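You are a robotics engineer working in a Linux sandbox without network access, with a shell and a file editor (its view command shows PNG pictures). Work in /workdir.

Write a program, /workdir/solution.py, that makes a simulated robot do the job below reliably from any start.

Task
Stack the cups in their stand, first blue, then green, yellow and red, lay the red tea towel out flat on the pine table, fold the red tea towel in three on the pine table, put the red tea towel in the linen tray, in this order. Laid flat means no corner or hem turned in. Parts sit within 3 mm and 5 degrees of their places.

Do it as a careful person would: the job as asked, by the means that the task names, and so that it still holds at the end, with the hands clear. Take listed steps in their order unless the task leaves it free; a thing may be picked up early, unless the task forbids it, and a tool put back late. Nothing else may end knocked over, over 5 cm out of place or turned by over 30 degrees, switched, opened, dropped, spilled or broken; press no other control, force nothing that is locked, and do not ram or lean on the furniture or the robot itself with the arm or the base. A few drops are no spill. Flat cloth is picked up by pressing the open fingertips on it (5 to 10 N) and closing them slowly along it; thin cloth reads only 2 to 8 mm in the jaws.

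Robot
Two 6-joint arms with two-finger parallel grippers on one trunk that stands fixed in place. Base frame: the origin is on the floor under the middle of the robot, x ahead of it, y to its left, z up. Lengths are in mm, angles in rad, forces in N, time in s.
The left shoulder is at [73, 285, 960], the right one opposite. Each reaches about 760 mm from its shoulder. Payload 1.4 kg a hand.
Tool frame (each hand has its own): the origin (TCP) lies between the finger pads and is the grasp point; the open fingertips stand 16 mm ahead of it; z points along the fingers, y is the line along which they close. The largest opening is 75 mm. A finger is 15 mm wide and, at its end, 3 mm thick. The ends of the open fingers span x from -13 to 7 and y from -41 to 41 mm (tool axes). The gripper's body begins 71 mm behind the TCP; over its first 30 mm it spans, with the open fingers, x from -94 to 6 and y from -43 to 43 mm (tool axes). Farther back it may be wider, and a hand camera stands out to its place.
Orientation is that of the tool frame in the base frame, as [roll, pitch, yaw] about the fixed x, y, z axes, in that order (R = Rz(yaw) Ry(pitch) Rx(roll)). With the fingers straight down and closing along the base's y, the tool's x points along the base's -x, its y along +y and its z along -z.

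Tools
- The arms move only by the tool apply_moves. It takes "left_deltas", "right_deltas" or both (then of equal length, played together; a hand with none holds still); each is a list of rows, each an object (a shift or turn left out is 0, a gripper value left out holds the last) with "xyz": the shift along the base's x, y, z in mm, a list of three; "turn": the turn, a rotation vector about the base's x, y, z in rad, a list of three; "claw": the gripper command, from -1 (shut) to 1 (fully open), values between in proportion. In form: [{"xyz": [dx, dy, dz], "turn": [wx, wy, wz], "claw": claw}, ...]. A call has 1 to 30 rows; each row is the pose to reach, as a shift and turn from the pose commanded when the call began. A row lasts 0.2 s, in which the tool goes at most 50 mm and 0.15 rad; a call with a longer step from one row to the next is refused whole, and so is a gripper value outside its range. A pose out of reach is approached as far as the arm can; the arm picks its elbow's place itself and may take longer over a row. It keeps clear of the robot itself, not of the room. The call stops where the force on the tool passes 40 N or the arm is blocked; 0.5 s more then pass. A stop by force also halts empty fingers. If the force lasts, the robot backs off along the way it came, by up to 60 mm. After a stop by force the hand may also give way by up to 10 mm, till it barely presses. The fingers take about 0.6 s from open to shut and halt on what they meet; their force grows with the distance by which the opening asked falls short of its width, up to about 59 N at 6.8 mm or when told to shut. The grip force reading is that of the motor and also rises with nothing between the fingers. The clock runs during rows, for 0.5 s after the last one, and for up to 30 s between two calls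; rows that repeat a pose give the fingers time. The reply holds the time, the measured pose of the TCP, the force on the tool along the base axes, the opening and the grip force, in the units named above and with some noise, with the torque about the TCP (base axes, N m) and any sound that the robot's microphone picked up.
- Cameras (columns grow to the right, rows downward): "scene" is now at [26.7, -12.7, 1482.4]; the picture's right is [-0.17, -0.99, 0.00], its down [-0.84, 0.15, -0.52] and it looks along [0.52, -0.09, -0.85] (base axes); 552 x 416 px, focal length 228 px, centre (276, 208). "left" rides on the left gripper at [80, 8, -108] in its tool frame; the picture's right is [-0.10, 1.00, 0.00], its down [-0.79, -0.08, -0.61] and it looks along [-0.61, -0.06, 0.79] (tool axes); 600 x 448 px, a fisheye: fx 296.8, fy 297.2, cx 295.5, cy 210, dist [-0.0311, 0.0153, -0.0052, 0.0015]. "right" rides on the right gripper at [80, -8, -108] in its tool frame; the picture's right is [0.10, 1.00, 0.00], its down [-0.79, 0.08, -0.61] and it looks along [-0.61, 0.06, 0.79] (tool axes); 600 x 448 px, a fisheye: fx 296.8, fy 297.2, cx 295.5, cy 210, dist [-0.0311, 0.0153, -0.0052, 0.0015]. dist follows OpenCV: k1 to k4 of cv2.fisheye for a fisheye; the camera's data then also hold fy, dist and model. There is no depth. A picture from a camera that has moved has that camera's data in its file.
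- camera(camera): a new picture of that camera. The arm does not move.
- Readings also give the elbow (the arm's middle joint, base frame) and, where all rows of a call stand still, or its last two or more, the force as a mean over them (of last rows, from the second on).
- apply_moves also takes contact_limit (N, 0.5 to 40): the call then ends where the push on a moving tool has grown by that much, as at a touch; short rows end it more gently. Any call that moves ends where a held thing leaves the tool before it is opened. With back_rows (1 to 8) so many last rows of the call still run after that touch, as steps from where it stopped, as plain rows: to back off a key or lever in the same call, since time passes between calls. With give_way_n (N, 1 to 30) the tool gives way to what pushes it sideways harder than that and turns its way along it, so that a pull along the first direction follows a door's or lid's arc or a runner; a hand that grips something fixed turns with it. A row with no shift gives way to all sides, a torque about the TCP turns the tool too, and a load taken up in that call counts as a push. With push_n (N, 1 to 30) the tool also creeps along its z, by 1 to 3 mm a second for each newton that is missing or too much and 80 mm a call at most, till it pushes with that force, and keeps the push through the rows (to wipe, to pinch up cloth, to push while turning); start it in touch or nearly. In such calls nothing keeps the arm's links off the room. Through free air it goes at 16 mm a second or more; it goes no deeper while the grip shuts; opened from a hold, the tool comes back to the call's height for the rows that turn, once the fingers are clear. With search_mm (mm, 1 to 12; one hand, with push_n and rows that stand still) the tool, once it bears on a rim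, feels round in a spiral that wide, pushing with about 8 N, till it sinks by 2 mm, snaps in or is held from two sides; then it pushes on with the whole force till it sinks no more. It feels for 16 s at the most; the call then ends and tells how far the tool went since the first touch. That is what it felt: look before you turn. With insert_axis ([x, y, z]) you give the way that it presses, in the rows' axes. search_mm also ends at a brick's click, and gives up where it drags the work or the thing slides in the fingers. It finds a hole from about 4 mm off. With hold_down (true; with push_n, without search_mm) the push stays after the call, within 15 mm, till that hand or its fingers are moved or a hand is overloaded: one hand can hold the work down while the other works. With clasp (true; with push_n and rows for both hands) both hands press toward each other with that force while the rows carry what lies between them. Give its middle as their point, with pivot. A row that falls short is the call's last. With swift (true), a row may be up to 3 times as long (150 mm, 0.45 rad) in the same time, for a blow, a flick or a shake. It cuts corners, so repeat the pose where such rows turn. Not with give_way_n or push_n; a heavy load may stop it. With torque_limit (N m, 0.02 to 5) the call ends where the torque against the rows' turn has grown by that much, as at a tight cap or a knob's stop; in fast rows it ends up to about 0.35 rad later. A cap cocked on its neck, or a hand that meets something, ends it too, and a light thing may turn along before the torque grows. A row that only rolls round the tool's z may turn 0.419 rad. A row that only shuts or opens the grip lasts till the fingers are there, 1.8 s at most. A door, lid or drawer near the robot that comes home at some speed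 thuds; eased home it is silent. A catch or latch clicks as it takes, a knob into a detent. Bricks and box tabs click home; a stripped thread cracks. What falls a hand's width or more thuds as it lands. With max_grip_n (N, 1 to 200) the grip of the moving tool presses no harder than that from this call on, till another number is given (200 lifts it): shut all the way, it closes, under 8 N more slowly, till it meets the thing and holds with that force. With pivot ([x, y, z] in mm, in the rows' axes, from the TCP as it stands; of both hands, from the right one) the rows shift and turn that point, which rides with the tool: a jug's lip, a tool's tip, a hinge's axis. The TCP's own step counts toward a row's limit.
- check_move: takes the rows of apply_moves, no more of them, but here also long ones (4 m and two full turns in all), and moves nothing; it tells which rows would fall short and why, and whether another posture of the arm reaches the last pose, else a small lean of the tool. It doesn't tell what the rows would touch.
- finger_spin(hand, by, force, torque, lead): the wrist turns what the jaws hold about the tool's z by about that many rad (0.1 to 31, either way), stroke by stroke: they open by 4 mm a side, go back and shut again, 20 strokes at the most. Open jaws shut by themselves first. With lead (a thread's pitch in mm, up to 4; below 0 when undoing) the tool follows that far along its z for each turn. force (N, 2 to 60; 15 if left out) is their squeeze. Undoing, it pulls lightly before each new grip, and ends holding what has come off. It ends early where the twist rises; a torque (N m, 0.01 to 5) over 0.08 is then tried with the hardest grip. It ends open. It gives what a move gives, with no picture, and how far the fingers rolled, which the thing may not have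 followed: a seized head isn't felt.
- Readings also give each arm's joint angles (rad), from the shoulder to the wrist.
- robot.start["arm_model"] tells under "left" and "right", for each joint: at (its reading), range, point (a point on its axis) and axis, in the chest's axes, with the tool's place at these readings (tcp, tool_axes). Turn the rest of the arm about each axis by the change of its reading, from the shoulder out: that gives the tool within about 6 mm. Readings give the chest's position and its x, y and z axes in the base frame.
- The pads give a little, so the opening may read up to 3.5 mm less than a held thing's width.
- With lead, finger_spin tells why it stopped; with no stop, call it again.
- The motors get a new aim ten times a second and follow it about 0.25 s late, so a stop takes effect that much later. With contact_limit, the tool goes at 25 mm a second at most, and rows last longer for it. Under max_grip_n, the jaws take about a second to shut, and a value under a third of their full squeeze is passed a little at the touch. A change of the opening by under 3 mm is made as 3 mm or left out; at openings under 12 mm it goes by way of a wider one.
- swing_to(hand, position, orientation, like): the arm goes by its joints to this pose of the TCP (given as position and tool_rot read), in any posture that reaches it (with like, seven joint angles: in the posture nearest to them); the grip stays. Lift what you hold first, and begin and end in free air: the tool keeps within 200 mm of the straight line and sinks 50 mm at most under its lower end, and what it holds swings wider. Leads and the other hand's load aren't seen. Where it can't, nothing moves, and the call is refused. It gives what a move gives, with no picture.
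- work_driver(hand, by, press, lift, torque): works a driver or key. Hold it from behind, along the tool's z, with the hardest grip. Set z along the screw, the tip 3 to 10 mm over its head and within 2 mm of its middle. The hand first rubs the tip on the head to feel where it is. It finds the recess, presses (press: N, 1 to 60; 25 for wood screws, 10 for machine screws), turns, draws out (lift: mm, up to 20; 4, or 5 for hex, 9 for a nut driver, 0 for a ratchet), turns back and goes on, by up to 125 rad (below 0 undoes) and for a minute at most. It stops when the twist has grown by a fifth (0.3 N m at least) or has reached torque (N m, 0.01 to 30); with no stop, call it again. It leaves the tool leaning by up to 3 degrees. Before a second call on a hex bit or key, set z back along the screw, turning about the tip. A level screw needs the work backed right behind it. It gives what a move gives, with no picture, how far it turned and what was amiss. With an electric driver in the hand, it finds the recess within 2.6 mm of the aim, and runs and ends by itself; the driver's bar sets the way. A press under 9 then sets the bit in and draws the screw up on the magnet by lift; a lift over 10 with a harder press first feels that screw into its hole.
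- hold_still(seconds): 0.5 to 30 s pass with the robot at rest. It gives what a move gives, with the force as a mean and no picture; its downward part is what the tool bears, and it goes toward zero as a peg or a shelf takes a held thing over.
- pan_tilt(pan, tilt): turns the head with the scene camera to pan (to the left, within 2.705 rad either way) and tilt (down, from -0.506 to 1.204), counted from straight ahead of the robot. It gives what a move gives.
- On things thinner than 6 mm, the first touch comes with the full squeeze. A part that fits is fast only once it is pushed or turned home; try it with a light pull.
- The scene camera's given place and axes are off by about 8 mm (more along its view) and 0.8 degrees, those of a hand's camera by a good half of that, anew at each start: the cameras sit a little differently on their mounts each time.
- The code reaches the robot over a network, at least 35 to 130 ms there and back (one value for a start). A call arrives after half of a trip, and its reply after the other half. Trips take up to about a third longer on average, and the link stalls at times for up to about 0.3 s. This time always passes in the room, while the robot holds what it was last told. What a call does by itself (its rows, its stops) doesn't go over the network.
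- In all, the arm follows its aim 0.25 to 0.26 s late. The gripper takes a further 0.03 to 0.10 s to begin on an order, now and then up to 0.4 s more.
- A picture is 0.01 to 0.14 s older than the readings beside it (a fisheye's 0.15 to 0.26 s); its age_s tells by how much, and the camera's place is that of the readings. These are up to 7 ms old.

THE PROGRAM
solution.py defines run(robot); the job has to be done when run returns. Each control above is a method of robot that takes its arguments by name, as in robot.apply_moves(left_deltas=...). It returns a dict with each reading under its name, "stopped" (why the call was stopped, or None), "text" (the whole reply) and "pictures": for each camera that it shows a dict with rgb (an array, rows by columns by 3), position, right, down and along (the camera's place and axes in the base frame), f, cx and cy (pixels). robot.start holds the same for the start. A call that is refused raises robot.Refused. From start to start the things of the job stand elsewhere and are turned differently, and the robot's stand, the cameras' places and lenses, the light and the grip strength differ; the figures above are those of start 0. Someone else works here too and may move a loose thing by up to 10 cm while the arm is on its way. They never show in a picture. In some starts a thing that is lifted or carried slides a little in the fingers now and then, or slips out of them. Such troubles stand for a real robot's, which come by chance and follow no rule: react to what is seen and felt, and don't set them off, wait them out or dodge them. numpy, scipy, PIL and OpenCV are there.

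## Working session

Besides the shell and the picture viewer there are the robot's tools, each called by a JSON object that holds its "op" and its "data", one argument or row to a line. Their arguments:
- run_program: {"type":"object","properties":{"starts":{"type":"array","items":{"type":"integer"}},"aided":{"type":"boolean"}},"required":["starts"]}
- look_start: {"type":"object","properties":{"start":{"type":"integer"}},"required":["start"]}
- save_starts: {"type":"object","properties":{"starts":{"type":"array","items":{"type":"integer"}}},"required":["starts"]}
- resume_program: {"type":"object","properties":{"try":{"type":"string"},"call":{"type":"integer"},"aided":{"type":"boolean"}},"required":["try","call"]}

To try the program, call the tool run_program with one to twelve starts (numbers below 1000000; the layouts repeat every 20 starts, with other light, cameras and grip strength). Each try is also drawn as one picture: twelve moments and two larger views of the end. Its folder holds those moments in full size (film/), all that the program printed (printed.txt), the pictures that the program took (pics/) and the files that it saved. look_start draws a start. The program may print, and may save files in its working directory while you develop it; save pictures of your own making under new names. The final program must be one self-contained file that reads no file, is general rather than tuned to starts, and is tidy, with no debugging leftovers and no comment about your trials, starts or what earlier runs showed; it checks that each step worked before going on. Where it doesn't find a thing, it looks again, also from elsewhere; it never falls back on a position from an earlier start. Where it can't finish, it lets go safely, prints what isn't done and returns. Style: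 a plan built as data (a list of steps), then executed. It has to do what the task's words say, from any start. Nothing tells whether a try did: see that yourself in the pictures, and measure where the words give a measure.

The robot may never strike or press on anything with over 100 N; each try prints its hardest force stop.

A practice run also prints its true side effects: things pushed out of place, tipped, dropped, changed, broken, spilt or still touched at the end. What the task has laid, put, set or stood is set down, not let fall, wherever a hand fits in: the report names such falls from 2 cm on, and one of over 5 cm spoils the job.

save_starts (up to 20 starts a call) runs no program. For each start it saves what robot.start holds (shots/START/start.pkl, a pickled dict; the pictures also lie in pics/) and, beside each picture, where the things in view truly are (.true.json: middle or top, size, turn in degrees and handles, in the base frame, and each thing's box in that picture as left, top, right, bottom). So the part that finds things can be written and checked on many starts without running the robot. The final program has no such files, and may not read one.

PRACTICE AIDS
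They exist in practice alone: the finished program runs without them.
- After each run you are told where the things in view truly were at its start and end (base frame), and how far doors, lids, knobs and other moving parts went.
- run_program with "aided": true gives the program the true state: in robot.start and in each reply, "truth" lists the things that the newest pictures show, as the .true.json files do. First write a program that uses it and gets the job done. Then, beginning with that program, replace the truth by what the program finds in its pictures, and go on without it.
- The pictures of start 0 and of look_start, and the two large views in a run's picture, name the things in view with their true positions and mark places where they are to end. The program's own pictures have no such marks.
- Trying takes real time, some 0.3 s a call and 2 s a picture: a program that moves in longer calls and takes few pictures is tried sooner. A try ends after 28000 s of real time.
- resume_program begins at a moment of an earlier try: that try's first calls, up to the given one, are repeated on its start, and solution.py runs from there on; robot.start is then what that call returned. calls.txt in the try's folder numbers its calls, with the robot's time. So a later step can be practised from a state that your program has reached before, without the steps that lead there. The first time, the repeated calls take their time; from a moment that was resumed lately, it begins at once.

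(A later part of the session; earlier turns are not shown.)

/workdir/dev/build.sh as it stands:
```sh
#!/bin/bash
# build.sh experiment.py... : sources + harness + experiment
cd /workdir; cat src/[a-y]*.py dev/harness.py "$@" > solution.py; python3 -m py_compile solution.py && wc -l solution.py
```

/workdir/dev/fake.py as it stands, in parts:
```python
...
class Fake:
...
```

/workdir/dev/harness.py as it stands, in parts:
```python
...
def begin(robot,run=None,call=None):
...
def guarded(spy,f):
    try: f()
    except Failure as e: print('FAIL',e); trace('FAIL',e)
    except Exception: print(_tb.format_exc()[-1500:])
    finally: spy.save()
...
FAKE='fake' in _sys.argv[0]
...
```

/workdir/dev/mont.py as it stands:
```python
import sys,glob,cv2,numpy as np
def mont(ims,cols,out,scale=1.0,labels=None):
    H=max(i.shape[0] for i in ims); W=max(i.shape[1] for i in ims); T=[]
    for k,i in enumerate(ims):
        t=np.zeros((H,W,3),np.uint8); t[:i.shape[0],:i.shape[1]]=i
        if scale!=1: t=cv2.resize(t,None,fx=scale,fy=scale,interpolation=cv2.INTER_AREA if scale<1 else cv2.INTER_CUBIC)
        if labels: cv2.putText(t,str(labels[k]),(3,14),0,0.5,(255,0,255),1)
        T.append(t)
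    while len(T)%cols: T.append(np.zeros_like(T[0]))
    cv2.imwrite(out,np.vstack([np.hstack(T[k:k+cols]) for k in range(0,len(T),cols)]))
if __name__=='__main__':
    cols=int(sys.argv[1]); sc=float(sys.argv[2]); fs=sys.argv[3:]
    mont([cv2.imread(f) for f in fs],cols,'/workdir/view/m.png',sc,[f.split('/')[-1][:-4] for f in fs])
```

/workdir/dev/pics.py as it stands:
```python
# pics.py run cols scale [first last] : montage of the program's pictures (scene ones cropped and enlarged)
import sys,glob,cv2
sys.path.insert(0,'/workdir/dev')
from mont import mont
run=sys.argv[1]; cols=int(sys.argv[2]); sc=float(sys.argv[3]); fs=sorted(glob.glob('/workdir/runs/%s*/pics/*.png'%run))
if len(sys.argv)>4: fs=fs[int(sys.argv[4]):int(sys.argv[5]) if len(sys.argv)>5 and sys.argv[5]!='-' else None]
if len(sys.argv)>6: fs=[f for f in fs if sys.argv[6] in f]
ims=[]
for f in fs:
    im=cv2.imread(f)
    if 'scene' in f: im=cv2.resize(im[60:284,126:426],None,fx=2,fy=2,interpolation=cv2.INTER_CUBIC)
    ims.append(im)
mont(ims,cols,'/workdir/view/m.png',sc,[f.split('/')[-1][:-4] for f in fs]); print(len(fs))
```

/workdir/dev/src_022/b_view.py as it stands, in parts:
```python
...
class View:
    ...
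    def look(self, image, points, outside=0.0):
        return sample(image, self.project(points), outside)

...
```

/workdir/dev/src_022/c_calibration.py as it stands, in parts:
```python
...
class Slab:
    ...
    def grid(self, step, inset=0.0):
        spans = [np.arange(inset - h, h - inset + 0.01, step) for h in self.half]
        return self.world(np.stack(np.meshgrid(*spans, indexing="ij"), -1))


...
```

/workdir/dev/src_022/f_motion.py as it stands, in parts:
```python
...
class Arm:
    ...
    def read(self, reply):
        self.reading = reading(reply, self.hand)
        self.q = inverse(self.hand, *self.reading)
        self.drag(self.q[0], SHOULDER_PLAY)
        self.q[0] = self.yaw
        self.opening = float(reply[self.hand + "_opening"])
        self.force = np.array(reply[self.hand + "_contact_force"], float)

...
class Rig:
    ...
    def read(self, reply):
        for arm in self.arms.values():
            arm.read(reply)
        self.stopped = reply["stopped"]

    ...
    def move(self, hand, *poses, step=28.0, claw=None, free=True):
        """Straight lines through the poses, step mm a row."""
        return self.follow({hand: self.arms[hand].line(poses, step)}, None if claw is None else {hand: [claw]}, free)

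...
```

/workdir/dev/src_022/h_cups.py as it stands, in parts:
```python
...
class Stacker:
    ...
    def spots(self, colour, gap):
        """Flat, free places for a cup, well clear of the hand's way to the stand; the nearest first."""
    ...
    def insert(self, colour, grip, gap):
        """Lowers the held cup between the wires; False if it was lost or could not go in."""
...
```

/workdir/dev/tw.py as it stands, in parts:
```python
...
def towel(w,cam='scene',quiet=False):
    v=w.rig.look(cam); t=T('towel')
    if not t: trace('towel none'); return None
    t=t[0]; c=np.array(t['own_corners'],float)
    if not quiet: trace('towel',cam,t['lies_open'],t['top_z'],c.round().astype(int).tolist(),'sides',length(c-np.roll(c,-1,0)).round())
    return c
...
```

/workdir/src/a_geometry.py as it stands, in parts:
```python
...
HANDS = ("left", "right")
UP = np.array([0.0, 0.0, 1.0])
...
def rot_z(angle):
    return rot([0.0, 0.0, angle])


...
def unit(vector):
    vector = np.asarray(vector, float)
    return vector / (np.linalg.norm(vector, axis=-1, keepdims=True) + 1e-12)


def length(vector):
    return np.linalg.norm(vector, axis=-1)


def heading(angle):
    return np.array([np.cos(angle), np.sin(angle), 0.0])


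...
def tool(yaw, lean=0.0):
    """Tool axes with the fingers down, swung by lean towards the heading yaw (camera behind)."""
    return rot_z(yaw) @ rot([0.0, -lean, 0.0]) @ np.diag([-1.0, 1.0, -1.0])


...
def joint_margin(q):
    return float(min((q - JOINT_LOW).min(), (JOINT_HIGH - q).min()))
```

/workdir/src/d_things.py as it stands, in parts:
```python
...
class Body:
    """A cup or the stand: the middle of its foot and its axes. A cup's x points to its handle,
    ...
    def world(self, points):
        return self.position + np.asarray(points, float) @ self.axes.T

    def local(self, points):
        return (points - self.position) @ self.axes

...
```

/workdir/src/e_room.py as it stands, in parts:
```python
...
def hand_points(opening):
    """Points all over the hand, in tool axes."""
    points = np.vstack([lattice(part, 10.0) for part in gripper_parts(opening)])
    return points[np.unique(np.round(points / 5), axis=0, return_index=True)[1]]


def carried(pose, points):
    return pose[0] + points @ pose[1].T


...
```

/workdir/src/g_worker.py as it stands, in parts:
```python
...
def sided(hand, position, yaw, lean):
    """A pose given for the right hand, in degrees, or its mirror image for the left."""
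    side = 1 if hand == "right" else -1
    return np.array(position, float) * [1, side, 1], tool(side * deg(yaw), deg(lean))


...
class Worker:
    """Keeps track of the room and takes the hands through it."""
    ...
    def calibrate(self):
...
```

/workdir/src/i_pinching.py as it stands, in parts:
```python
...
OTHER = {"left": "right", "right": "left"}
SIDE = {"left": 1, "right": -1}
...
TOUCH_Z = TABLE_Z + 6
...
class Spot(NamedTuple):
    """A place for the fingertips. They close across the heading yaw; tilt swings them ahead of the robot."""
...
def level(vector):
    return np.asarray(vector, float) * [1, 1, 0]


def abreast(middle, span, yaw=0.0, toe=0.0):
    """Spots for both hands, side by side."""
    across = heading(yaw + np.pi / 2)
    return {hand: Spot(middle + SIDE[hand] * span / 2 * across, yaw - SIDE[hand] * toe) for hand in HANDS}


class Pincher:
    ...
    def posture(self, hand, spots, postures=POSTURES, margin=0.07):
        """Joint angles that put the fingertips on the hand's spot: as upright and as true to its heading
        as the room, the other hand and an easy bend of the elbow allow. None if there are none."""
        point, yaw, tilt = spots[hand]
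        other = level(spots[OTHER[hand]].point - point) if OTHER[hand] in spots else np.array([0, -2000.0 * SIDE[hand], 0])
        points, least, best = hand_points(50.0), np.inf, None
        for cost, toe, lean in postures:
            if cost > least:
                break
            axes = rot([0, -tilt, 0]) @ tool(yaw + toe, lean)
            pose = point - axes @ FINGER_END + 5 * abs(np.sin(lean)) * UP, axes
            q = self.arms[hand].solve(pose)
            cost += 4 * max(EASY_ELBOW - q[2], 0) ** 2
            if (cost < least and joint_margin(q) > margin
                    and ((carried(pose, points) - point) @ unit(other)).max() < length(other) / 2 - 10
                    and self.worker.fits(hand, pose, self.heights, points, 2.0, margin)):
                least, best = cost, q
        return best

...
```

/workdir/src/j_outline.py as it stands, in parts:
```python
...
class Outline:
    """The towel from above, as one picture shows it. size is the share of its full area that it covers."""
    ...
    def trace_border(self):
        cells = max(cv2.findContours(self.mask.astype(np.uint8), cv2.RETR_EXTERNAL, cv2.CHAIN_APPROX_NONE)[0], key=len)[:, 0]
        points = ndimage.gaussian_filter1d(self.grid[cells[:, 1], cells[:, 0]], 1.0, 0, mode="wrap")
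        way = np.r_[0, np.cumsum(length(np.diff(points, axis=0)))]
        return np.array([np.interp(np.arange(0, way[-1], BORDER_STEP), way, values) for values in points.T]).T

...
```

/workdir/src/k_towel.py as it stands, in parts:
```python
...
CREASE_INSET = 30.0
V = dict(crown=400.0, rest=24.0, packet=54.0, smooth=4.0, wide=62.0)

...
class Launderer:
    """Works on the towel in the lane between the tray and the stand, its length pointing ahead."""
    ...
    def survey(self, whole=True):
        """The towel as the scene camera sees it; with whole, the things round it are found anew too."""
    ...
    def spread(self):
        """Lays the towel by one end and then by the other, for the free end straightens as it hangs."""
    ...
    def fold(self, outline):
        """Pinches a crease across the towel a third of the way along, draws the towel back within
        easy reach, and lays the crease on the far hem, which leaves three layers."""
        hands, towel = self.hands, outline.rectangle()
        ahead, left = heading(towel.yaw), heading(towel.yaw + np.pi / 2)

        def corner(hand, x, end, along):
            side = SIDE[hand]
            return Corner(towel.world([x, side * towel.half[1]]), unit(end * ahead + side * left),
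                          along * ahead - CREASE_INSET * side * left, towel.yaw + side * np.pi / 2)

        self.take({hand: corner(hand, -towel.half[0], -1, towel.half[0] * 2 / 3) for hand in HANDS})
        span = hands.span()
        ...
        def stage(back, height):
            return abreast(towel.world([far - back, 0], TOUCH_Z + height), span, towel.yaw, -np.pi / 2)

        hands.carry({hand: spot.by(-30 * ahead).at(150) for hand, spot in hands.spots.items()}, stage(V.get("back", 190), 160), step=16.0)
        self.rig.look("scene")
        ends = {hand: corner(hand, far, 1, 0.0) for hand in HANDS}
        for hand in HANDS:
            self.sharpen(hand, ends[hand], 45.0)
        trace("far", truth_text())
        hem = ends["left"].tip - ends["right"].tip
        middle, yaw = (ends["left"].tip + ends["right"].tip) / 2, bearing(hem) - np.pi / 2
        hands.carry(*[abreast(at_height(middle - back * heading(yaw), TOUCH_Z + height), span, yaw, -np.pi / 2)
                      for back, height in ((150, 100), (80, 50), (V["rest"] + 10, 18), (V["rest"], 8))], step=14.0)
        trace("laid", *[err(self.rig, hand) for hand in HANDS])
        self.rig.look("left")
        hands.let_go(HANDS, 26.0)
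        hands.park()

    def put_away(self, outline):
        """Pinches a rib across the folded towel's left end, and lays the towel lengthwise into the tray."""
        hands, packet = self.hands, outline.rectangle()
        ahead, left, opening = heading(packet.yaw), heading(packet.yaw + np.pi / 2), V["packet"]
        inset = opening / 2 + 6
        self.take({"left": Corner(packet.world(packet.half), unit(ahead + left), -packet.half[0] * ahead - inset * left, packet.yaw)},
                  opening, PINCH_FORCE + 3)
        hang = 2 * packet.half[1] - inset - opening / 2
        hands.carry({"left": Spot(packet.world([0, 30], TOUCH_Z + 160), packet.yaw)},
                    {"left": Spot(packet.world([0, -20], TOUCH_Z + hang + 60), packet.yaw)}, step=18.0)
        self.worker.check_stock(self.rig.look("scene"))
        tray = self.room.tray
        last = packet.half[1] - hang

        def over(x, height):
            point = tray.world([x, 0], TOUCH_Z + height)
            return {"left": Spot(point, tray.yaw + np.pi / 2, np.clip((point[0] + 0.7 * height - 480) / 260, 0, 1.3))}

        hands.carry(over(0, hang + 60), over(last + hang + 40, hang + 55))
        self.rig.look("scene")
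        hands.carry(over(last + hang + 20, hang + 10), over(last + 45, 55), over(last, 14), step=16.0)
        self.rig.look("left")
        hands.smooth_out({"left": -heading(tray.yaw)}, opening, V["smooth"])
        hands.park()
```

```bash
cd /workdir; cat > dev/fake2.py <<'E'
# fake2.py dx dy [standX standY (from the table's centre)] : towel chain on perfect arms with made-up outlines
import sys; sys.path.insert(0,'/workdir/dev')
from fake import *
import cv2,time
dx,dy=float(sys.argv[1]),float(sys.argv[2])
def poly(pts,area):
    o=S.Outline.__new__(S.Outline); o.grid=area.grid(2.0); m=np.zeros(o.grid.shape[:2],np.uint8)
    idx=(area.local(np.c_[pts,np.zeros(len(pts))])+area.half)/2; cv2.fillPoly(m,[np.round(idx[:,::-1]).astype(np.int32)],1)
    o.mask=m>0; o.size=m.sum()*4/135000; o.points=o.grid[o.mask]; o.border=o.trace_border(); return o
R=lambda a,b,c,d:[(a,c),(b,c),(b,d),(a,d)]
def seq(L):
    n=L.near; f=max(190,470-n); c=min(205,425-n)
    return [R(150,290,-60,100),[(80,-100),(200,-30),(300,150),(200,120)],[(80,70),(200,90),(300,-30),(200,-40)],[(c,-125),(c+178,116),(c+107,312),(c-165,325)],R(20,590-n,-150,150),R(12,462,-150,150),R(f-150,f,-150,150),R(100,400,200,350)]
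cur=[None,0]
def outline(L,view,area):
    cur[0]=np.array(seq(L)[cur[1]],float)+[L.near,L.middle]; cur[1]+=1
    return poly(cur[0],area)
S.Launderer.outline=outline; S.Launderer.sharpen=lambda *a:True; S.Worker.check_stock=lambda *a:None
old=S.Launderer.__init__
def init(L,w):
    old(L,w); r=w.room; d=np.array([dx,dy]); r.table.centre+=d; r.tray.centre+=d; r.board.centre+=d; r.stand.position[:2]+=d
    if len(sys.argv)>3: r.stand.position[:2]=r.table.centre+[float(sys.argv[3]),float(sys.argv[4])]
    r.cups={c:S.Body(r.stand.position+[0,0,6+39*k],S.rot_z(np.pi+0.3)) for k,c in enumerate(S.CUP_CHROMA)}
S.Launderer.__init__=init
t=time.time(); S.run(Fake('013_start12',27,lambda s:[[0,0,0]]*4)); print('cpu',time.time()-t)
print(''.join(l[:130].rstrip()+'\n' for l in open('trace.txt') if any(k in l for k in ('away ','SLIP','FAIL','PINCH'))),open('trace.txt').read().splitlines()[-1][:20])
E
cat > dev/e12.py <<'E'
def run(robot):
    spy,w=begin(robot,'013_start12',27) if FAKE else begin(robot)
    def f():
        if not FAKE: w.calibrate()
        L=Launderer(w); o=L.spread(); print('flat')
        L.fold(o); L.put_away(L.survey()); L.survey()
    guarded(spy,f)
E
dev/build.sh dev/e12.py; python3 dev/fake2.py 0 0; python3 dev/fake2.py 50 50 -8 -163;  python3 dev/fake2.py 100 100 158 -177; python3 dev/fake2.py 50 150 160 -180
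```

```text
2250 solution.py
flat
cpu 12.854300498962402
37 14s PINCH left 50.0 3.0 False roll -12 lean 4 elbow 1.05 2.0
52 45s PINCH right 46.0 9.0 False roll -4 lean 1 elbow 1.81 2.0
64 69s PINCH left 46.0 9.0 False roll -30 lean 1 elbow 1.79 2.0
86 109s PINCH left 46.0 9.0 True roll 7 lean 21 elbow 1.06 2.0
86 109s PINCH right 46.0 9.0 True roll 61 lean 1 elbow 1.29 2.0
107 150s PINCH left 46.0 9.0 True roll -26 lean 24 elbow 1.04 2.0
107 150s PINCH right 46.0 9.0 True roll 20 lean 27 elbow 1.06 2.0
113 161s away 674.38 705.0 10.0 325.64
132 198s PINCH left 46.0 9.0 False roll -112 lean 1 elbow 2.01 2.0
132 198s PINCH right 46.0 9.0 False roll 112 lean 1 elbow 1.98 2.0
149 226s PINCH left 54.0 12.0 False roll -31 lean 1 elbow 1.59 2.0
 164 254s SURVEY 0.34
flat
cpu 12.257863998413086
37 14s PINCH left 50.0 3.0 False roll -1 lean 7 elbow 1.14 2.0
52 45s PINCH right 46.0 9.0 False roll -2 lean 1 elbow 1.29 2.0
64 69s PINCH left 46.0 9.0 False roll -17 lean 1 elbow 1.77 2.0
86 109s PINCH left 46.0 9.0 True roll 15 lean 18 elbow 1.07 2.0
86 109s PINCH right 46.0 9.0 True roll 70 lean 6 elbow 1.04 2.0
107 149s PINCH left 46.0 9.0 True roll -19 lean 18 elbow 1.04 2.0
107 149s PINCH right 46.0 9.0 True roll 20 lean 33 elbow 1.06 2.0
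113 160s away 724.38 710.0 14.38 323.96
132 199s PINCH left 46.0 9.0 False roll -106 lean 1 elbow 1.89 2.0
132 199s PINCH right 46.0 9.0 False roll 113 lean 3 elbow 1.51 2.0
149 228s PINCH left 54.0 12.0 False roll -22 lean 1 elbow 1.74 2.0
 163 256s SURVEY 0.34
flat
cpu 15.85729718208313
37 14s PINCH left 50.0 3.0 False roll 7 lean 12 elbow 1.15 2.0
52 46s PINCH right 46.0 9.0 False roll -2 lean 12 elbow 1.15 2.0
64 69s PINCH left 46.0 9.0 False roll -7 lean 1 elbow 1.62 2.0
86 109s PINCH left 46.0 9.0 True roll 20 lean 15 elbow 1.05 2.0
86 109s PINCH right 46.0 9.0 True roll 67 lean 24 elbow 1.01 2.0
107 153s PINCH left 46.0 9.0 True roll -14 lean 9 elbow 1.06 2.0
107 153s PINCH right 46.0 9.0 True roll 26 lean 33 elbow 1.04 2.0
113 164s away 774.38 685.0 45.0 324.19
132 200s PINCH left 46.0 9.0 False roll -97 lean 1 elbow 1.65 2.0
132 200s PINCH right 46.0 9.0 False roll 114 lean 3 elbow 1.06 2.0
149 229s PINCH left 54.0 12.0 False roll -14 lean 1 elbow 1.62 2.0
 163 257s SURVEY 0.34
flat
cpu 16.710970640182495
37 14s PINCH left 50.0 3.0 False roll 9 lean 1 elbow 1.22 2.0
52 46s PINCH right 46.0 9.0 False roll 6 lean 12 elbow 1.14 2.0
64 69s PINCH left 46.0 9.0 False roll -3 lean 1 elbow 1.96 2.0
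86 116s PINCH left 46.0 9.0 True roll 25 lean 15 elbow 1.11 2.0
86 116s PINCH right 46.0 9.0 True roll 58 lean 33 elbow 0.97 2.0
107 161s PINCH left 46.0 9.0 True roll -9 lean 9 elbow 1.10 2.0
107 161s PINCH right 46.0 9.0 True roll 23 lean 39 elbow 1.00 2.0
113 172s away 724.38 660.0 45.0 323.82
133 216s PINCH left 46.0 9.0 False roll -90 lean 1 elbow 1.91 2.0
133 216s PINCH right 46.0 9.0 False roll 114 lean 9 elbow 1.24 2.0
150 244s PINCH left 54.0 12.0 False roll -7 lean 1 elbow 1.83 2.0
 164 271s SURVEY 0.34
```

```bash
cd /workdir; python3 - <<'E'
p='/workdir/src/i_pinching.py'; s=open(p).read()
s=s.replace('''def abreast(middle, span, yaw=0.0, toe=0.0):
    """Spots for both hands, side by side."""
    across = heading(yaw + np.pi / 2)
    return {hand: Spot(middle + SIDE[hand] * span / 2 * across, yaw - SIDE[hand] * toe) for hand in HANDS}
''','''def abreast(middle, span, yaw=0.0, toe=0.0, turn=0.0):
    """Spots for both hands side by side, facing yaw; each hand toes in, and both turn, by the angles given."""
    across = heading(yaw + np.pi / 2)
    return {hand: Spot(middle + SIDE[hand] * span / 2 * across, yaw + turn - SIDE[hand] * toe) for hand in HANDS}


def elbow_room(hand, spots):
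    """The way to the other hand, and how far this one may reach out along it."""
    if OTHER[hand] not in spots:
        return UP, np.inf
    gap = level(spots[OTHER[hand]].point - spots[hand].point)
    own, other = (hand_points(50.0) @ tool(spots[name].yaw).T @ unit(gap) for name in (hand, OTHER[hand]))
    return unit(gap), (length(gap) + own.max() + other.min()) / 2 - 9
''')
s=s.replace('''        other = level(spots[OTHER[hand]].point - point) if OTHER[hand] in spots else np.array([0, -2000.0 * SIDE[hand], 0])
''','''        way, room = elbow_room(hand, spots)
''').replace('''            if (cost < least and joint_margin(q) > margin
                    and ((carried(pose, points) - point) @ unit(other)).max() < length(other) / 2 - 10
''','''            if (cost < least and joint_margin(q) > margin and ((carried(pose, points) - point) @ way).max() < room
''')
open(p,'w').write(s)
p='/workdir/src/k_towel.py'; s=open(p).read()
s=s.replace("towel.yaw + side * np.pi / 2)","towel.yaw + np.pi / 2)").replace("span, towel.yaw, -np.pi / 2)","span, towel.yaw, turn=np.pi / 2)").replace("span, yaw, -np.pi / 2)","span, yaw, turn=np.pi / 2)")
open(p,'w').write(s)
E
dev/build.sh dev/e12.py; for a in "0 0" "50 50 -8 -163" "100 100 158 -177" "50 -50 34 -207" "100 50 48 -218"; do python3 dev/fake2.py $a | tail -5; done
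cat > dev/e13.py <<'E'
def run(robot):
    spy,w=begin(robot,'022_start29',158)
    def f():
        L=Launderer(w); L.fold(L.survey()); L.put_away(L.survey()); L.survey(); w.rig.move('left',sided('left',(330,-330,960),0,20)); w.rig.look('left')
    guarded(spy,f)
E
dev/build.sh dev/e13.py
```

```text
2258 solution.py
113 161s away 674.38 705.0 10.0 325.64
133 201s PINCH left 46.0 9.0 False roll -111 lean 3 elbow 2.03 2.0
133 201s PINCH right 46.0 9.0 False roll -56 lean 3 elbow 1.78 2.0
151 232s PINCH left 54.0 12.0 False roll -31 lean 1 elbow 1.59 2.0
 166 260s SURVEY 0.34
113 160s away 724.38 710.0 14.38 323.96
133 201s PINCH left 46.0 9.0 False roll -104 lean 3 elbow 1.90 2.0
133 201s PINCH right 46.0 9.0 False roll -52 lean 3 elbow 1.27 2.0
151 232s PINCH left 54.0 12.0 False roll -22 lean 1 elbow 1.74 2.0
 165 260s SURVEY 0.34
113 164s away 774.38 685.0 45.0 324.19
133 203s PINCH left 46.0 9.0 False roll -96 lean 3 elbow 1.65 2.0
133 203s PINCH right 46.0 9.0 False roll -48 lean 18 elbow 1.02 2.0
150 232s PINCH left 54.0 12.0 False roll -14 lean 1 elbow 1.62 2.0
 164 259s SURVEY 0.34
113 157s away 724.38 735.0 10.0 322.91
133 196s PINCH left 46.0 9.0 False roll -113 lean 3 elbow 1.73 2.0
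133 196s PINCH right 46.0 9.0 False roll -64 lean 3 elbow 1.63 2.0
151 228s PINCH left 54.0 12.0 False roll -35 lean 1 elbow 1.50 2.0
 165 256s SURVEY 0.34
113 161s away 774.38 715.0 45.0 326.16
133 203s PINCH left 46.0 9.0 False roll -105 lean 3 elbow 1.62 2.0
133 203s PINCH right 46.0 9.0 False roll -58 lean 6 elbow 1.04 2.0
151 235s PINCH left 54.0 12.0 False roll -22 lean 1 elbow 1.53 2.0
 166 264s SURVEY 0.34
2256 solution.py
```

{"op": "resume_program", "data": {
  "try": "022_start29",
  "call": 158,
  "aided": true
}}

```text
start 29: the program ran to its end; ended at 476 s after 40 calls; force stops 0; side effects: none; picture: runs/023_start29/film.png
truly, at the start (base frame, mm): wire cup stand middle [539.0, -207.0, 815.0], turned -79.0 degrees; stacking cup middle [617.0, -365.0, 763.0], turned -149.0 degrees; stacking cup middle [279.0, -212.0, 763.0], turned -41.0 degrees; stacking cup middle [371.0, -215.0, 766.0], turned 134.0 degrees; stacking cup middle [294.0, -393.0, 771.0], turned 155.0 degrees; red tea towel middle [443.0, -34.0, 761.0], its own corners [[472.0, 60.0, 741.0], [373.0, -61.0, 742.0], [386.0, -118.0, 759.0], [523.0, -18.0, 741.0]], 21% lying open; pine table top [465.0, 30.0, 740.0], turned -90.0 degrees; linen tray top [430.0, 395.0, 746.0], turned -90.0 degrees; draining board middle [344.0, -333.0, 744.0], turned -84.0 degrees; linen tray middle [430.0, 395.0, 757.0], turned -90.0 degrees
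truly, at the end (base frame, mm): wire cup stand middle [539.0, -207.0, 815.0], turned -79.0 degrees; stacking cup middle [617.0, -365.0, 763.0], turned -149.0 degrees; stacking cup middle [279.0, -212.0, 763.0], turned -41.0 degrees; stacking cup middle [371.0, -215.0, 766.0], turned 134.0 degrees; stacking cup middle [294.0, -393.0, 771.0], turned 155.0 degrees; red tea towel middle [429.0, 398.0, 751.0], its own corners [[286.0, 334.0, 748.0], [341.0, 456.0, 747.0], [578.0, 471.0, 747.0], [573.0, 343.0, 772.0]], 33% lying open; pine table top [465.0, 30.0, 740.0], turned -90.0 degrees; linen tray top [430.0, 395.0, 746.0], turned -90.0 degrees; linen tray middle [430.0, 395.0, 757.0], turned -90.0 degrees; draining board middle [344.0, -333.0, 744.0], turned -84.0 degrees
```

```bash
cd /workdir; cut -c1-250 runs/023_start29/trace.txt; cat runs/023_start29/printed.txt; ls runs/023_start29/pics | grep png | tr '\n' ' '; python3 dev/pics.py 023_start29 4 0.75 -14
```

```text
159 0s SURVEY 0.96 [446.1 299.4] 11.29 147.06 lane 88.0 TRUE 0.99 top 752 [[247,203,741],[681,182,751],[680,-106,741],[239,-91,743]] sides [435 288 441 294]
161 404s sharpen left [239.  208.5 742. ] [ 0.3 -3.5  0. ]
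162 404s sharpen right [227.6 -90.6 742. ] [1.2 4.6 0. ]
165 408s pressed pos [383.1 174.4 759.4] err [-3.8  2.1 -2.7] rot [0.7 0.9 0.2] F [ 0.5 -0.5  9.2] open 45.9 pos [378.2 -60.5 762.7] err [-0.4  1.   0. ] rot [ 0.3 -0.1  0.2] F [ 1.   0.6 11.6] open 45.5
166 410s pinched pos [379.9 174.4 759.1] err [-7.   2.2 -3. ] rot [0.6 1.5 0.1] F [-1.4 -0.3  7.6] open 2.0 pos [374.5 -61.1 762.4] err [-4.1  0.4 -0.2] rot [ 0.1  0.7 -0. ] F [-0.1  0.5 11.5] open 1.9
167 412s PINCH left 46.0 9.0 False roll -103 lean 3 elbow 2.09 2.0
167 412s PINCH right 46.0 9.0 False roll -47 lean 6 elbow 1.60 1.9
170 415s sharpen left [475.7 199.5 742. ] [-0.5 -8.7  0. ]
171 415s sharpen right [464.3 -99.6 742. ] [4.9 1.8 0. ]
171 415s far TRUE 0.46 top 917 [[286,200,773],[475,188,751],[473,-99,741],[260,-88,781]] sides [191 287 217 289]
172 420s laid pos [452.3 164.9 772.9] err [ 1.6 -0.5  2.8] rot [-0.1 -0.5  0.3] F [-2.8  0.3  0.3] open 2.0 pos [444.3 -69.7 772.5] err [-1.5 -1.4  1.8] rot [-0.   0.1  0. ] F [-3.3 -2.7  0.7] open 1.9
178 431s SURVEY 0.35 [164.9 306.9] 154.37 8.58 lane 88.0 TRUE 0.37 top 762 [[331,191,753],[484,189,750],[483,-102,741],[324,-96,761]] sides [153 291 160 287]
180 436s sharpen left [485.3 198.9 742. ] [-1.6 -9.8  0. ]
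183 440s pressed pos [399.7 159.  760.7] err [-2.7  1.  -1.3] rot [ 0.2  0.4 -0.2] F [-0.5 -0.3 13.5] open 53.5
184 446s pinched pos [398.8 159.  760.7] err [-3.7  1.1 -1.3] rot [ 0.2  0.8 -0.3] F [-1.3 -1.  13. ] open 7.2
185 447s PINCH left 54.0 12.0 False roll -21 lean 1 elbow 1.70 4.1
192 466s smooth pos [334.5 400.7 770.8] err [ 1.2 -0.4  2.8] rot [-0.  -0.4  0. ] F [-0.9 -1.2  7.7] open 3.9
193 467s smoothed pos [314.4 403.3 769.8] err [8.1 2.1 1.8] rot [ 0.5 -1.8 -0.1] F [3.7 0.  4.8] open 53.6
196 473s SURVEY 0.35 [321.5 166.4] 114.43 84.73 lane 88.0 TRUE 0.33 top 772 [[286,334,748],[341,456,747],[578,471,747],[573,343,772]] sides [134 237 131 288]
194_scene.png 195_scene.png 197_left.png 198_right.png 205_scene.png 206_left.png 207_right.png 209_left.png 214_scene.png 216_left.png 223_scene.png 225_scene.png 227_left.png 232_scene.png 234_left.png 14
```

View /workdir/view/m.png

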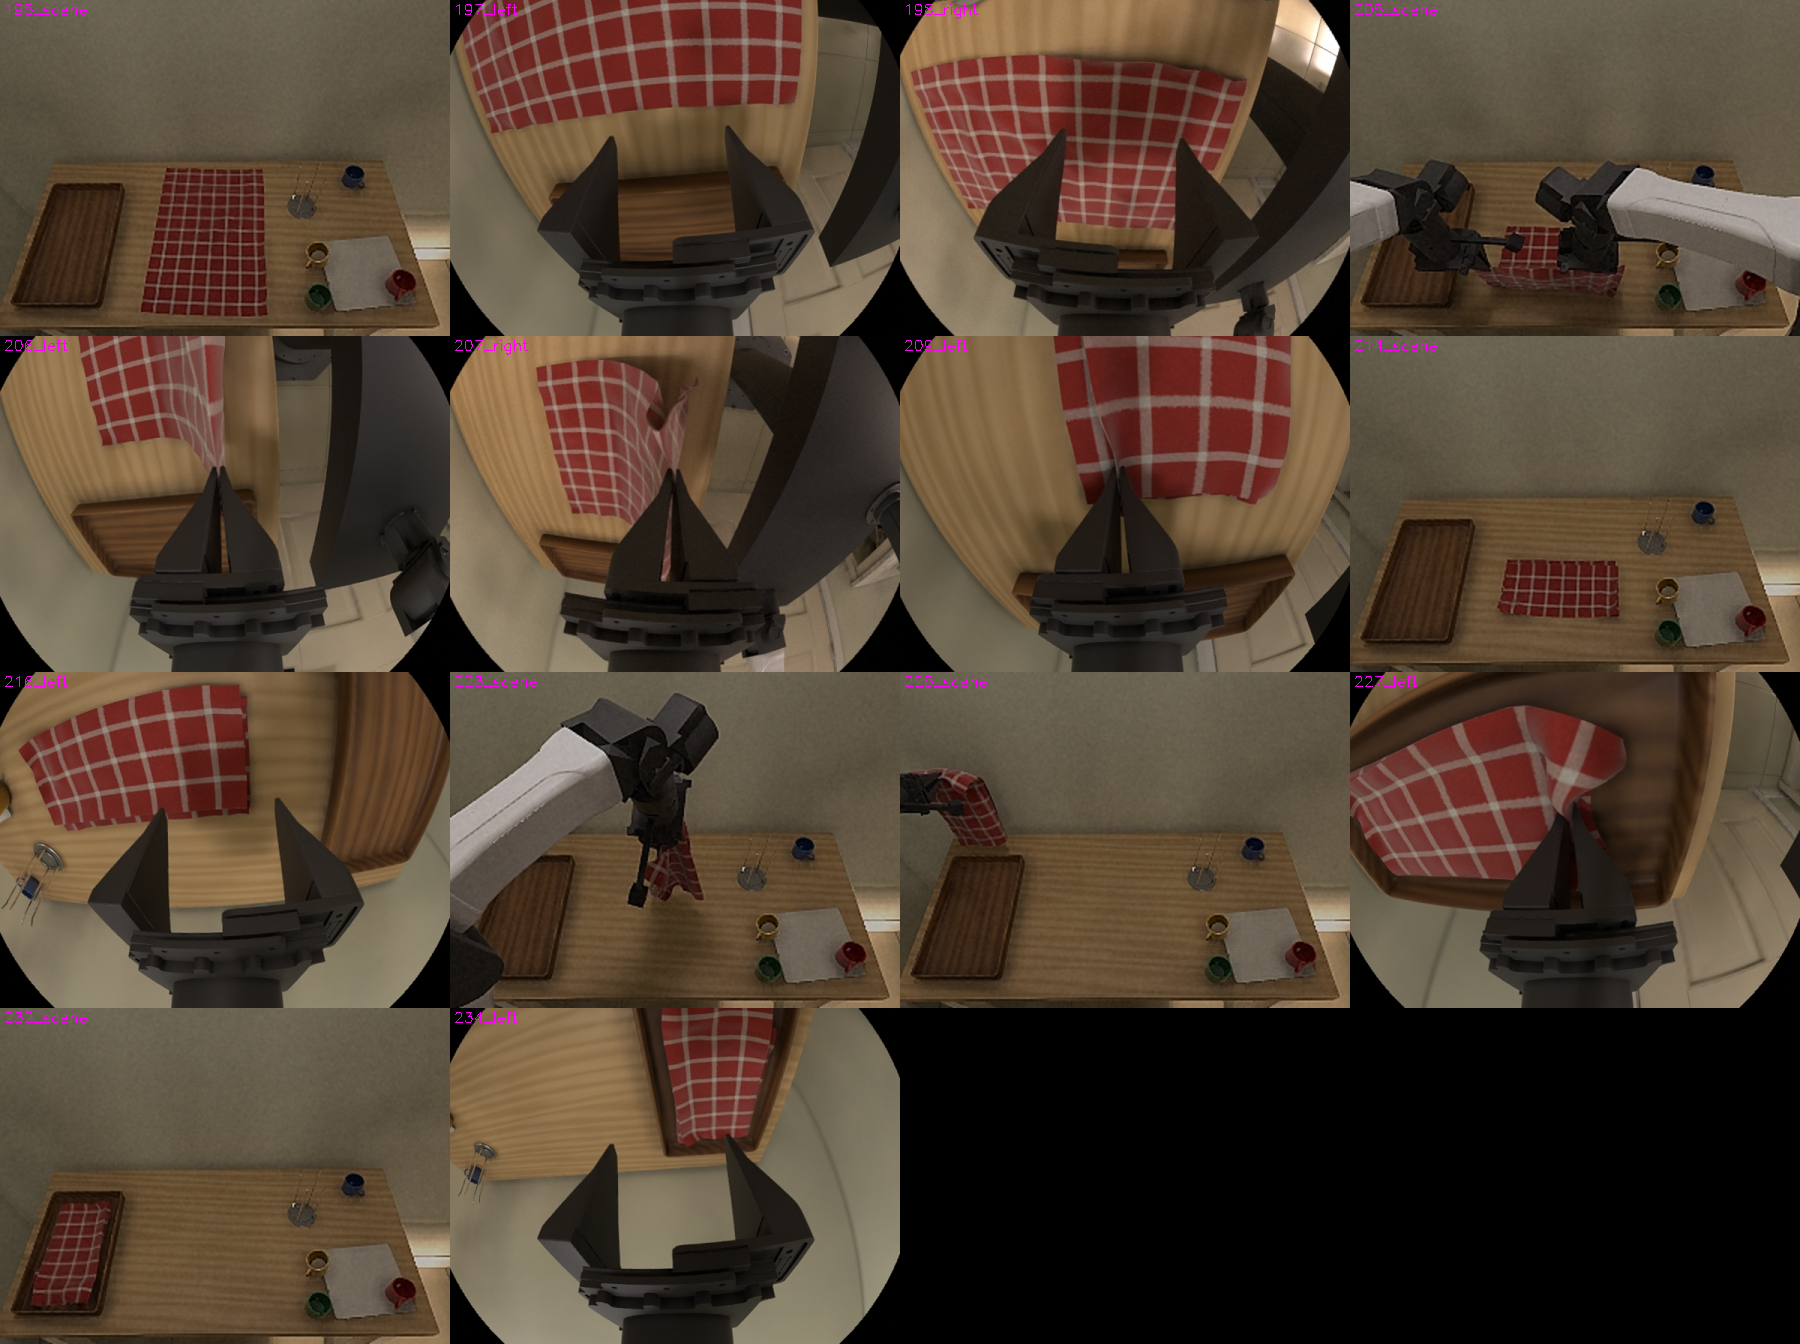

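View /workdir/runs/023_start29/film.png

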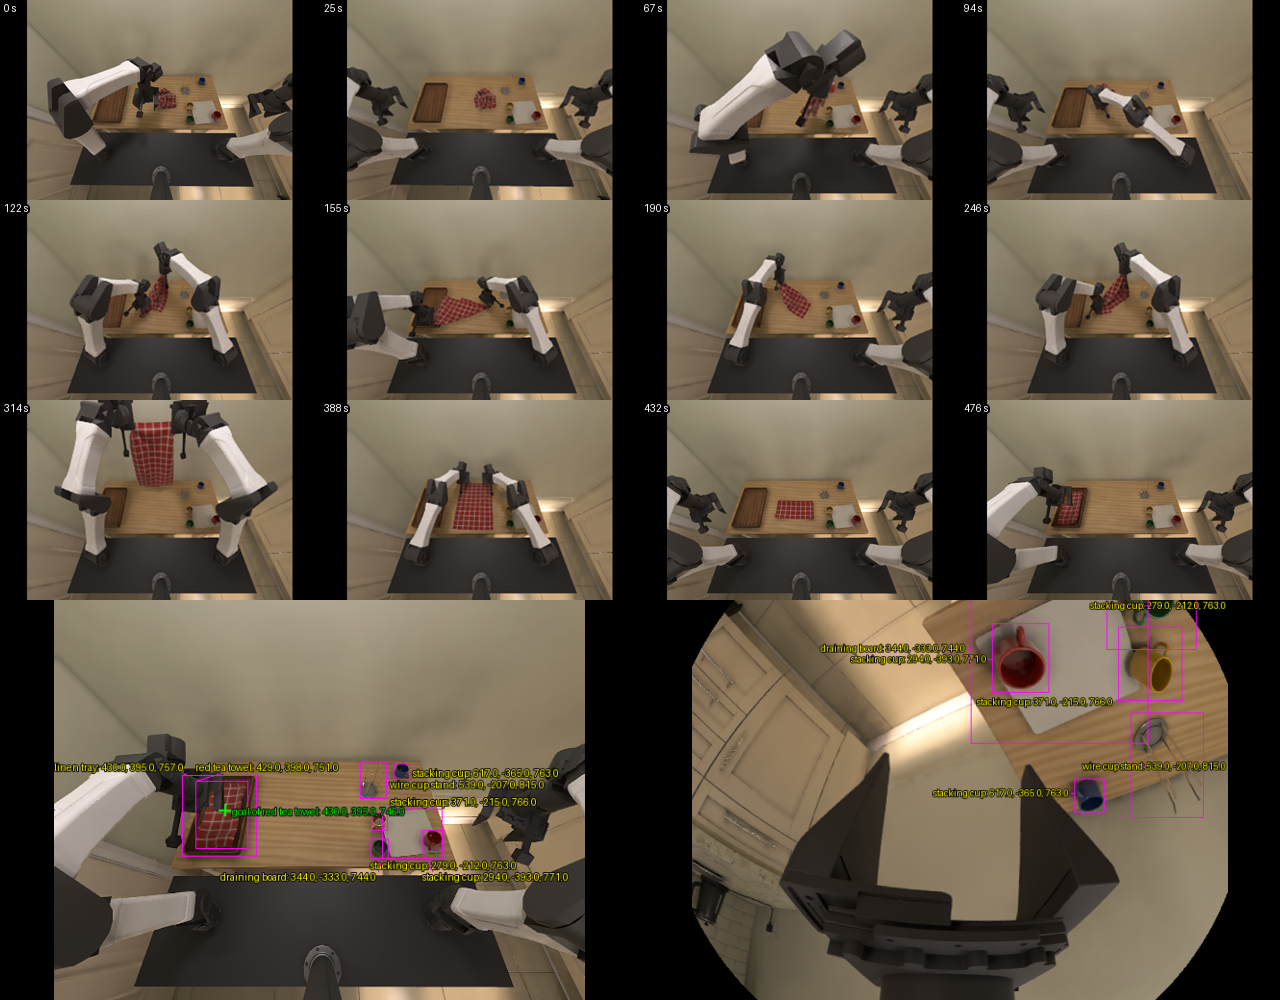

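```bash
cd /workdir; python3 - <<'E'
p='/workdir/src/k_towel.py'; s=open(p).read()
s=s.replace("-packet.half[0] * ahead - inset * left","(V['off'] - packet.half[0]) * ahead - inset * left").replace("packet=54.0","packet=74.0, off=14.0")
s=s.replace("point = tray.world([x, 0], TOUCH_Z + height)","point = tray.world([x, V['off']], TOUCH_Z + height)")
open(p,'w').write(s)
E
sed -i "s/w.rig.move('left',sided('left',(330,-330,960),0,20)); w.rig.look('left')/w.rig.move('left',(at_height(w.room.tray.centre,900)-[-10,0,0],tool(0,0))); w.rig.look('left')/" dev/e13.py; dev/build.sh dev/e13.py
```

```text
2256 solution.py
```

{"op": "resume_program", "data": {
  "try": "022_start29",
  "call": 158,
  "aided": true
}}

```text
start 29: the program ran to its end; ended at 476 s after 40 calls; force stops 0; side effects: none; picture: runs/024_start29/film.png
truly, at the start (base frame, mm): wire cup stand middle [539.0, -207.0, 815.0], turned -79.0 degrees; stacking cup middle [617.0, -365.0, 763.0], turned -149.0 degrees; stacking cup middle [279.0, -212.0, 763.0], turned -41.0 degrees; stacking cup middle [371.0, -215.0, 766.0], turned 134.0 degrees; stacking cup middle [294.0, -393.0, 771.0], turned 155.0 degrees; red tea towel middle [443.0, -34.0, 761.0], its own corners [[472.0, 60.0, 741.0], [373.0, -61.0, 742.0], [386.0, -118.0, 759.0], [523.0, -18.0, 741.0]], 21% lying open; pine table top [465.0, 30.0, 740.0], turned -90.0 degrees; linen tray top [430.0, 395.0, 746.0], turned -90.0 degrees; draining board middle [344.0, -333.0, 744.0], turned -84.0 degrees; linen tray middle [430.0, 395.0, 757.0], turned -90.0 degrees
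truly, at the end (base frame, mm): wire cup stand middle [539.0, -207.0, 815.0], turned -79.0 degrees; stacking cup middle [617.0, -365.0, 763.0], turned -149.0 degrees; stacking cup middle [279.0, -212.0, 763.0], turned -41.0 degrees; stacking cup middle [371.0, -215.0, 766.0], turned 134.0 degrees; stacking cup middle [294.0, -393.0, 771.0], turned 155.0 degrees; red tea towel middle [422.0, 400.0, 751.0], its own corners [[287.0, 333.0, 747.0], [360.0, 478.0, 747.0], [568.0, 480.0, 747.0], [561.0, 330.0, 765.0]], 34% lying open; pine table top [465.0, 30.0, 740.0], turned -90.0 degrees; linen tray top [430.0, 395.0, 746.0], turned -90.0 degrees; linen tray middle [430.0, 395.0, 757.0], turned -90.0 degrees; draining board middle [344.0, -333.0, 744.0], turned -84.0 degrees
truly, parts that move: door lever turns from 0 (shut) to 40 (open) degrees: -0 at the start, -0 to -0 on the way, -0 at the end
```

```bash
cd /workdir; grep -E "SURVEY|PINCH|smooth|stopped" runs/024_start29/trace.txt | cut -c1-250; cat runs/024_start29/printed.txt; python3 dev/pics.py 024_start29 3 0.9 -6
```

```text
159 0s SURVEY 0.96 [447.9 298.9] 11.57 147.99 lane 88.0 TRUE 0.99 top 752 [[247,203,741],[681,182,751],[680,-106,741],[239,-91,743]] sides [435 288 441 294]
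167 412s PINCH left 46.0 9.0 False roll -102 lean 3 elbow 2.09 2.0
167 412s PINCH right 46.0 9.0 False roll -47 lean 6 elbow 1.59 1.9
178 431s SURVEY 0.35 [166.5 303.6] 150.0 7.44 lane 88.0 TRUE 0.38 top 759 [[330,194,750],[486,190,749],[485,-101,741],[325,-98,742]] sides [156 291 160 292]
185 447s PINCH left 74.0 12.0 False roll -22 lean 1 elbow 1.60 4.0
192 466s smooth pos [358.7 416.5 769.6] err [3.8 1.6 1.6] rot [ 0.6 -0.8  0.1] F [-0.3 -0.4  7.3] open 3.9
193 467s smoothed pos [326.3 416.  770.8] err [8.4 1.1 2.8] rot [ 0.2 -1.6  0.6] F [ 4.5 -0.8  4.4] open 73.8
196 473s SURVEY 0.36 [313.6 167.2] 115.86 80.82 lane 88.0 TRUE 0.34 top 769 [[287,333,747],[360,478,747],[568,480,747],[561,330,765]] sides [162 208 151 275]
6
```

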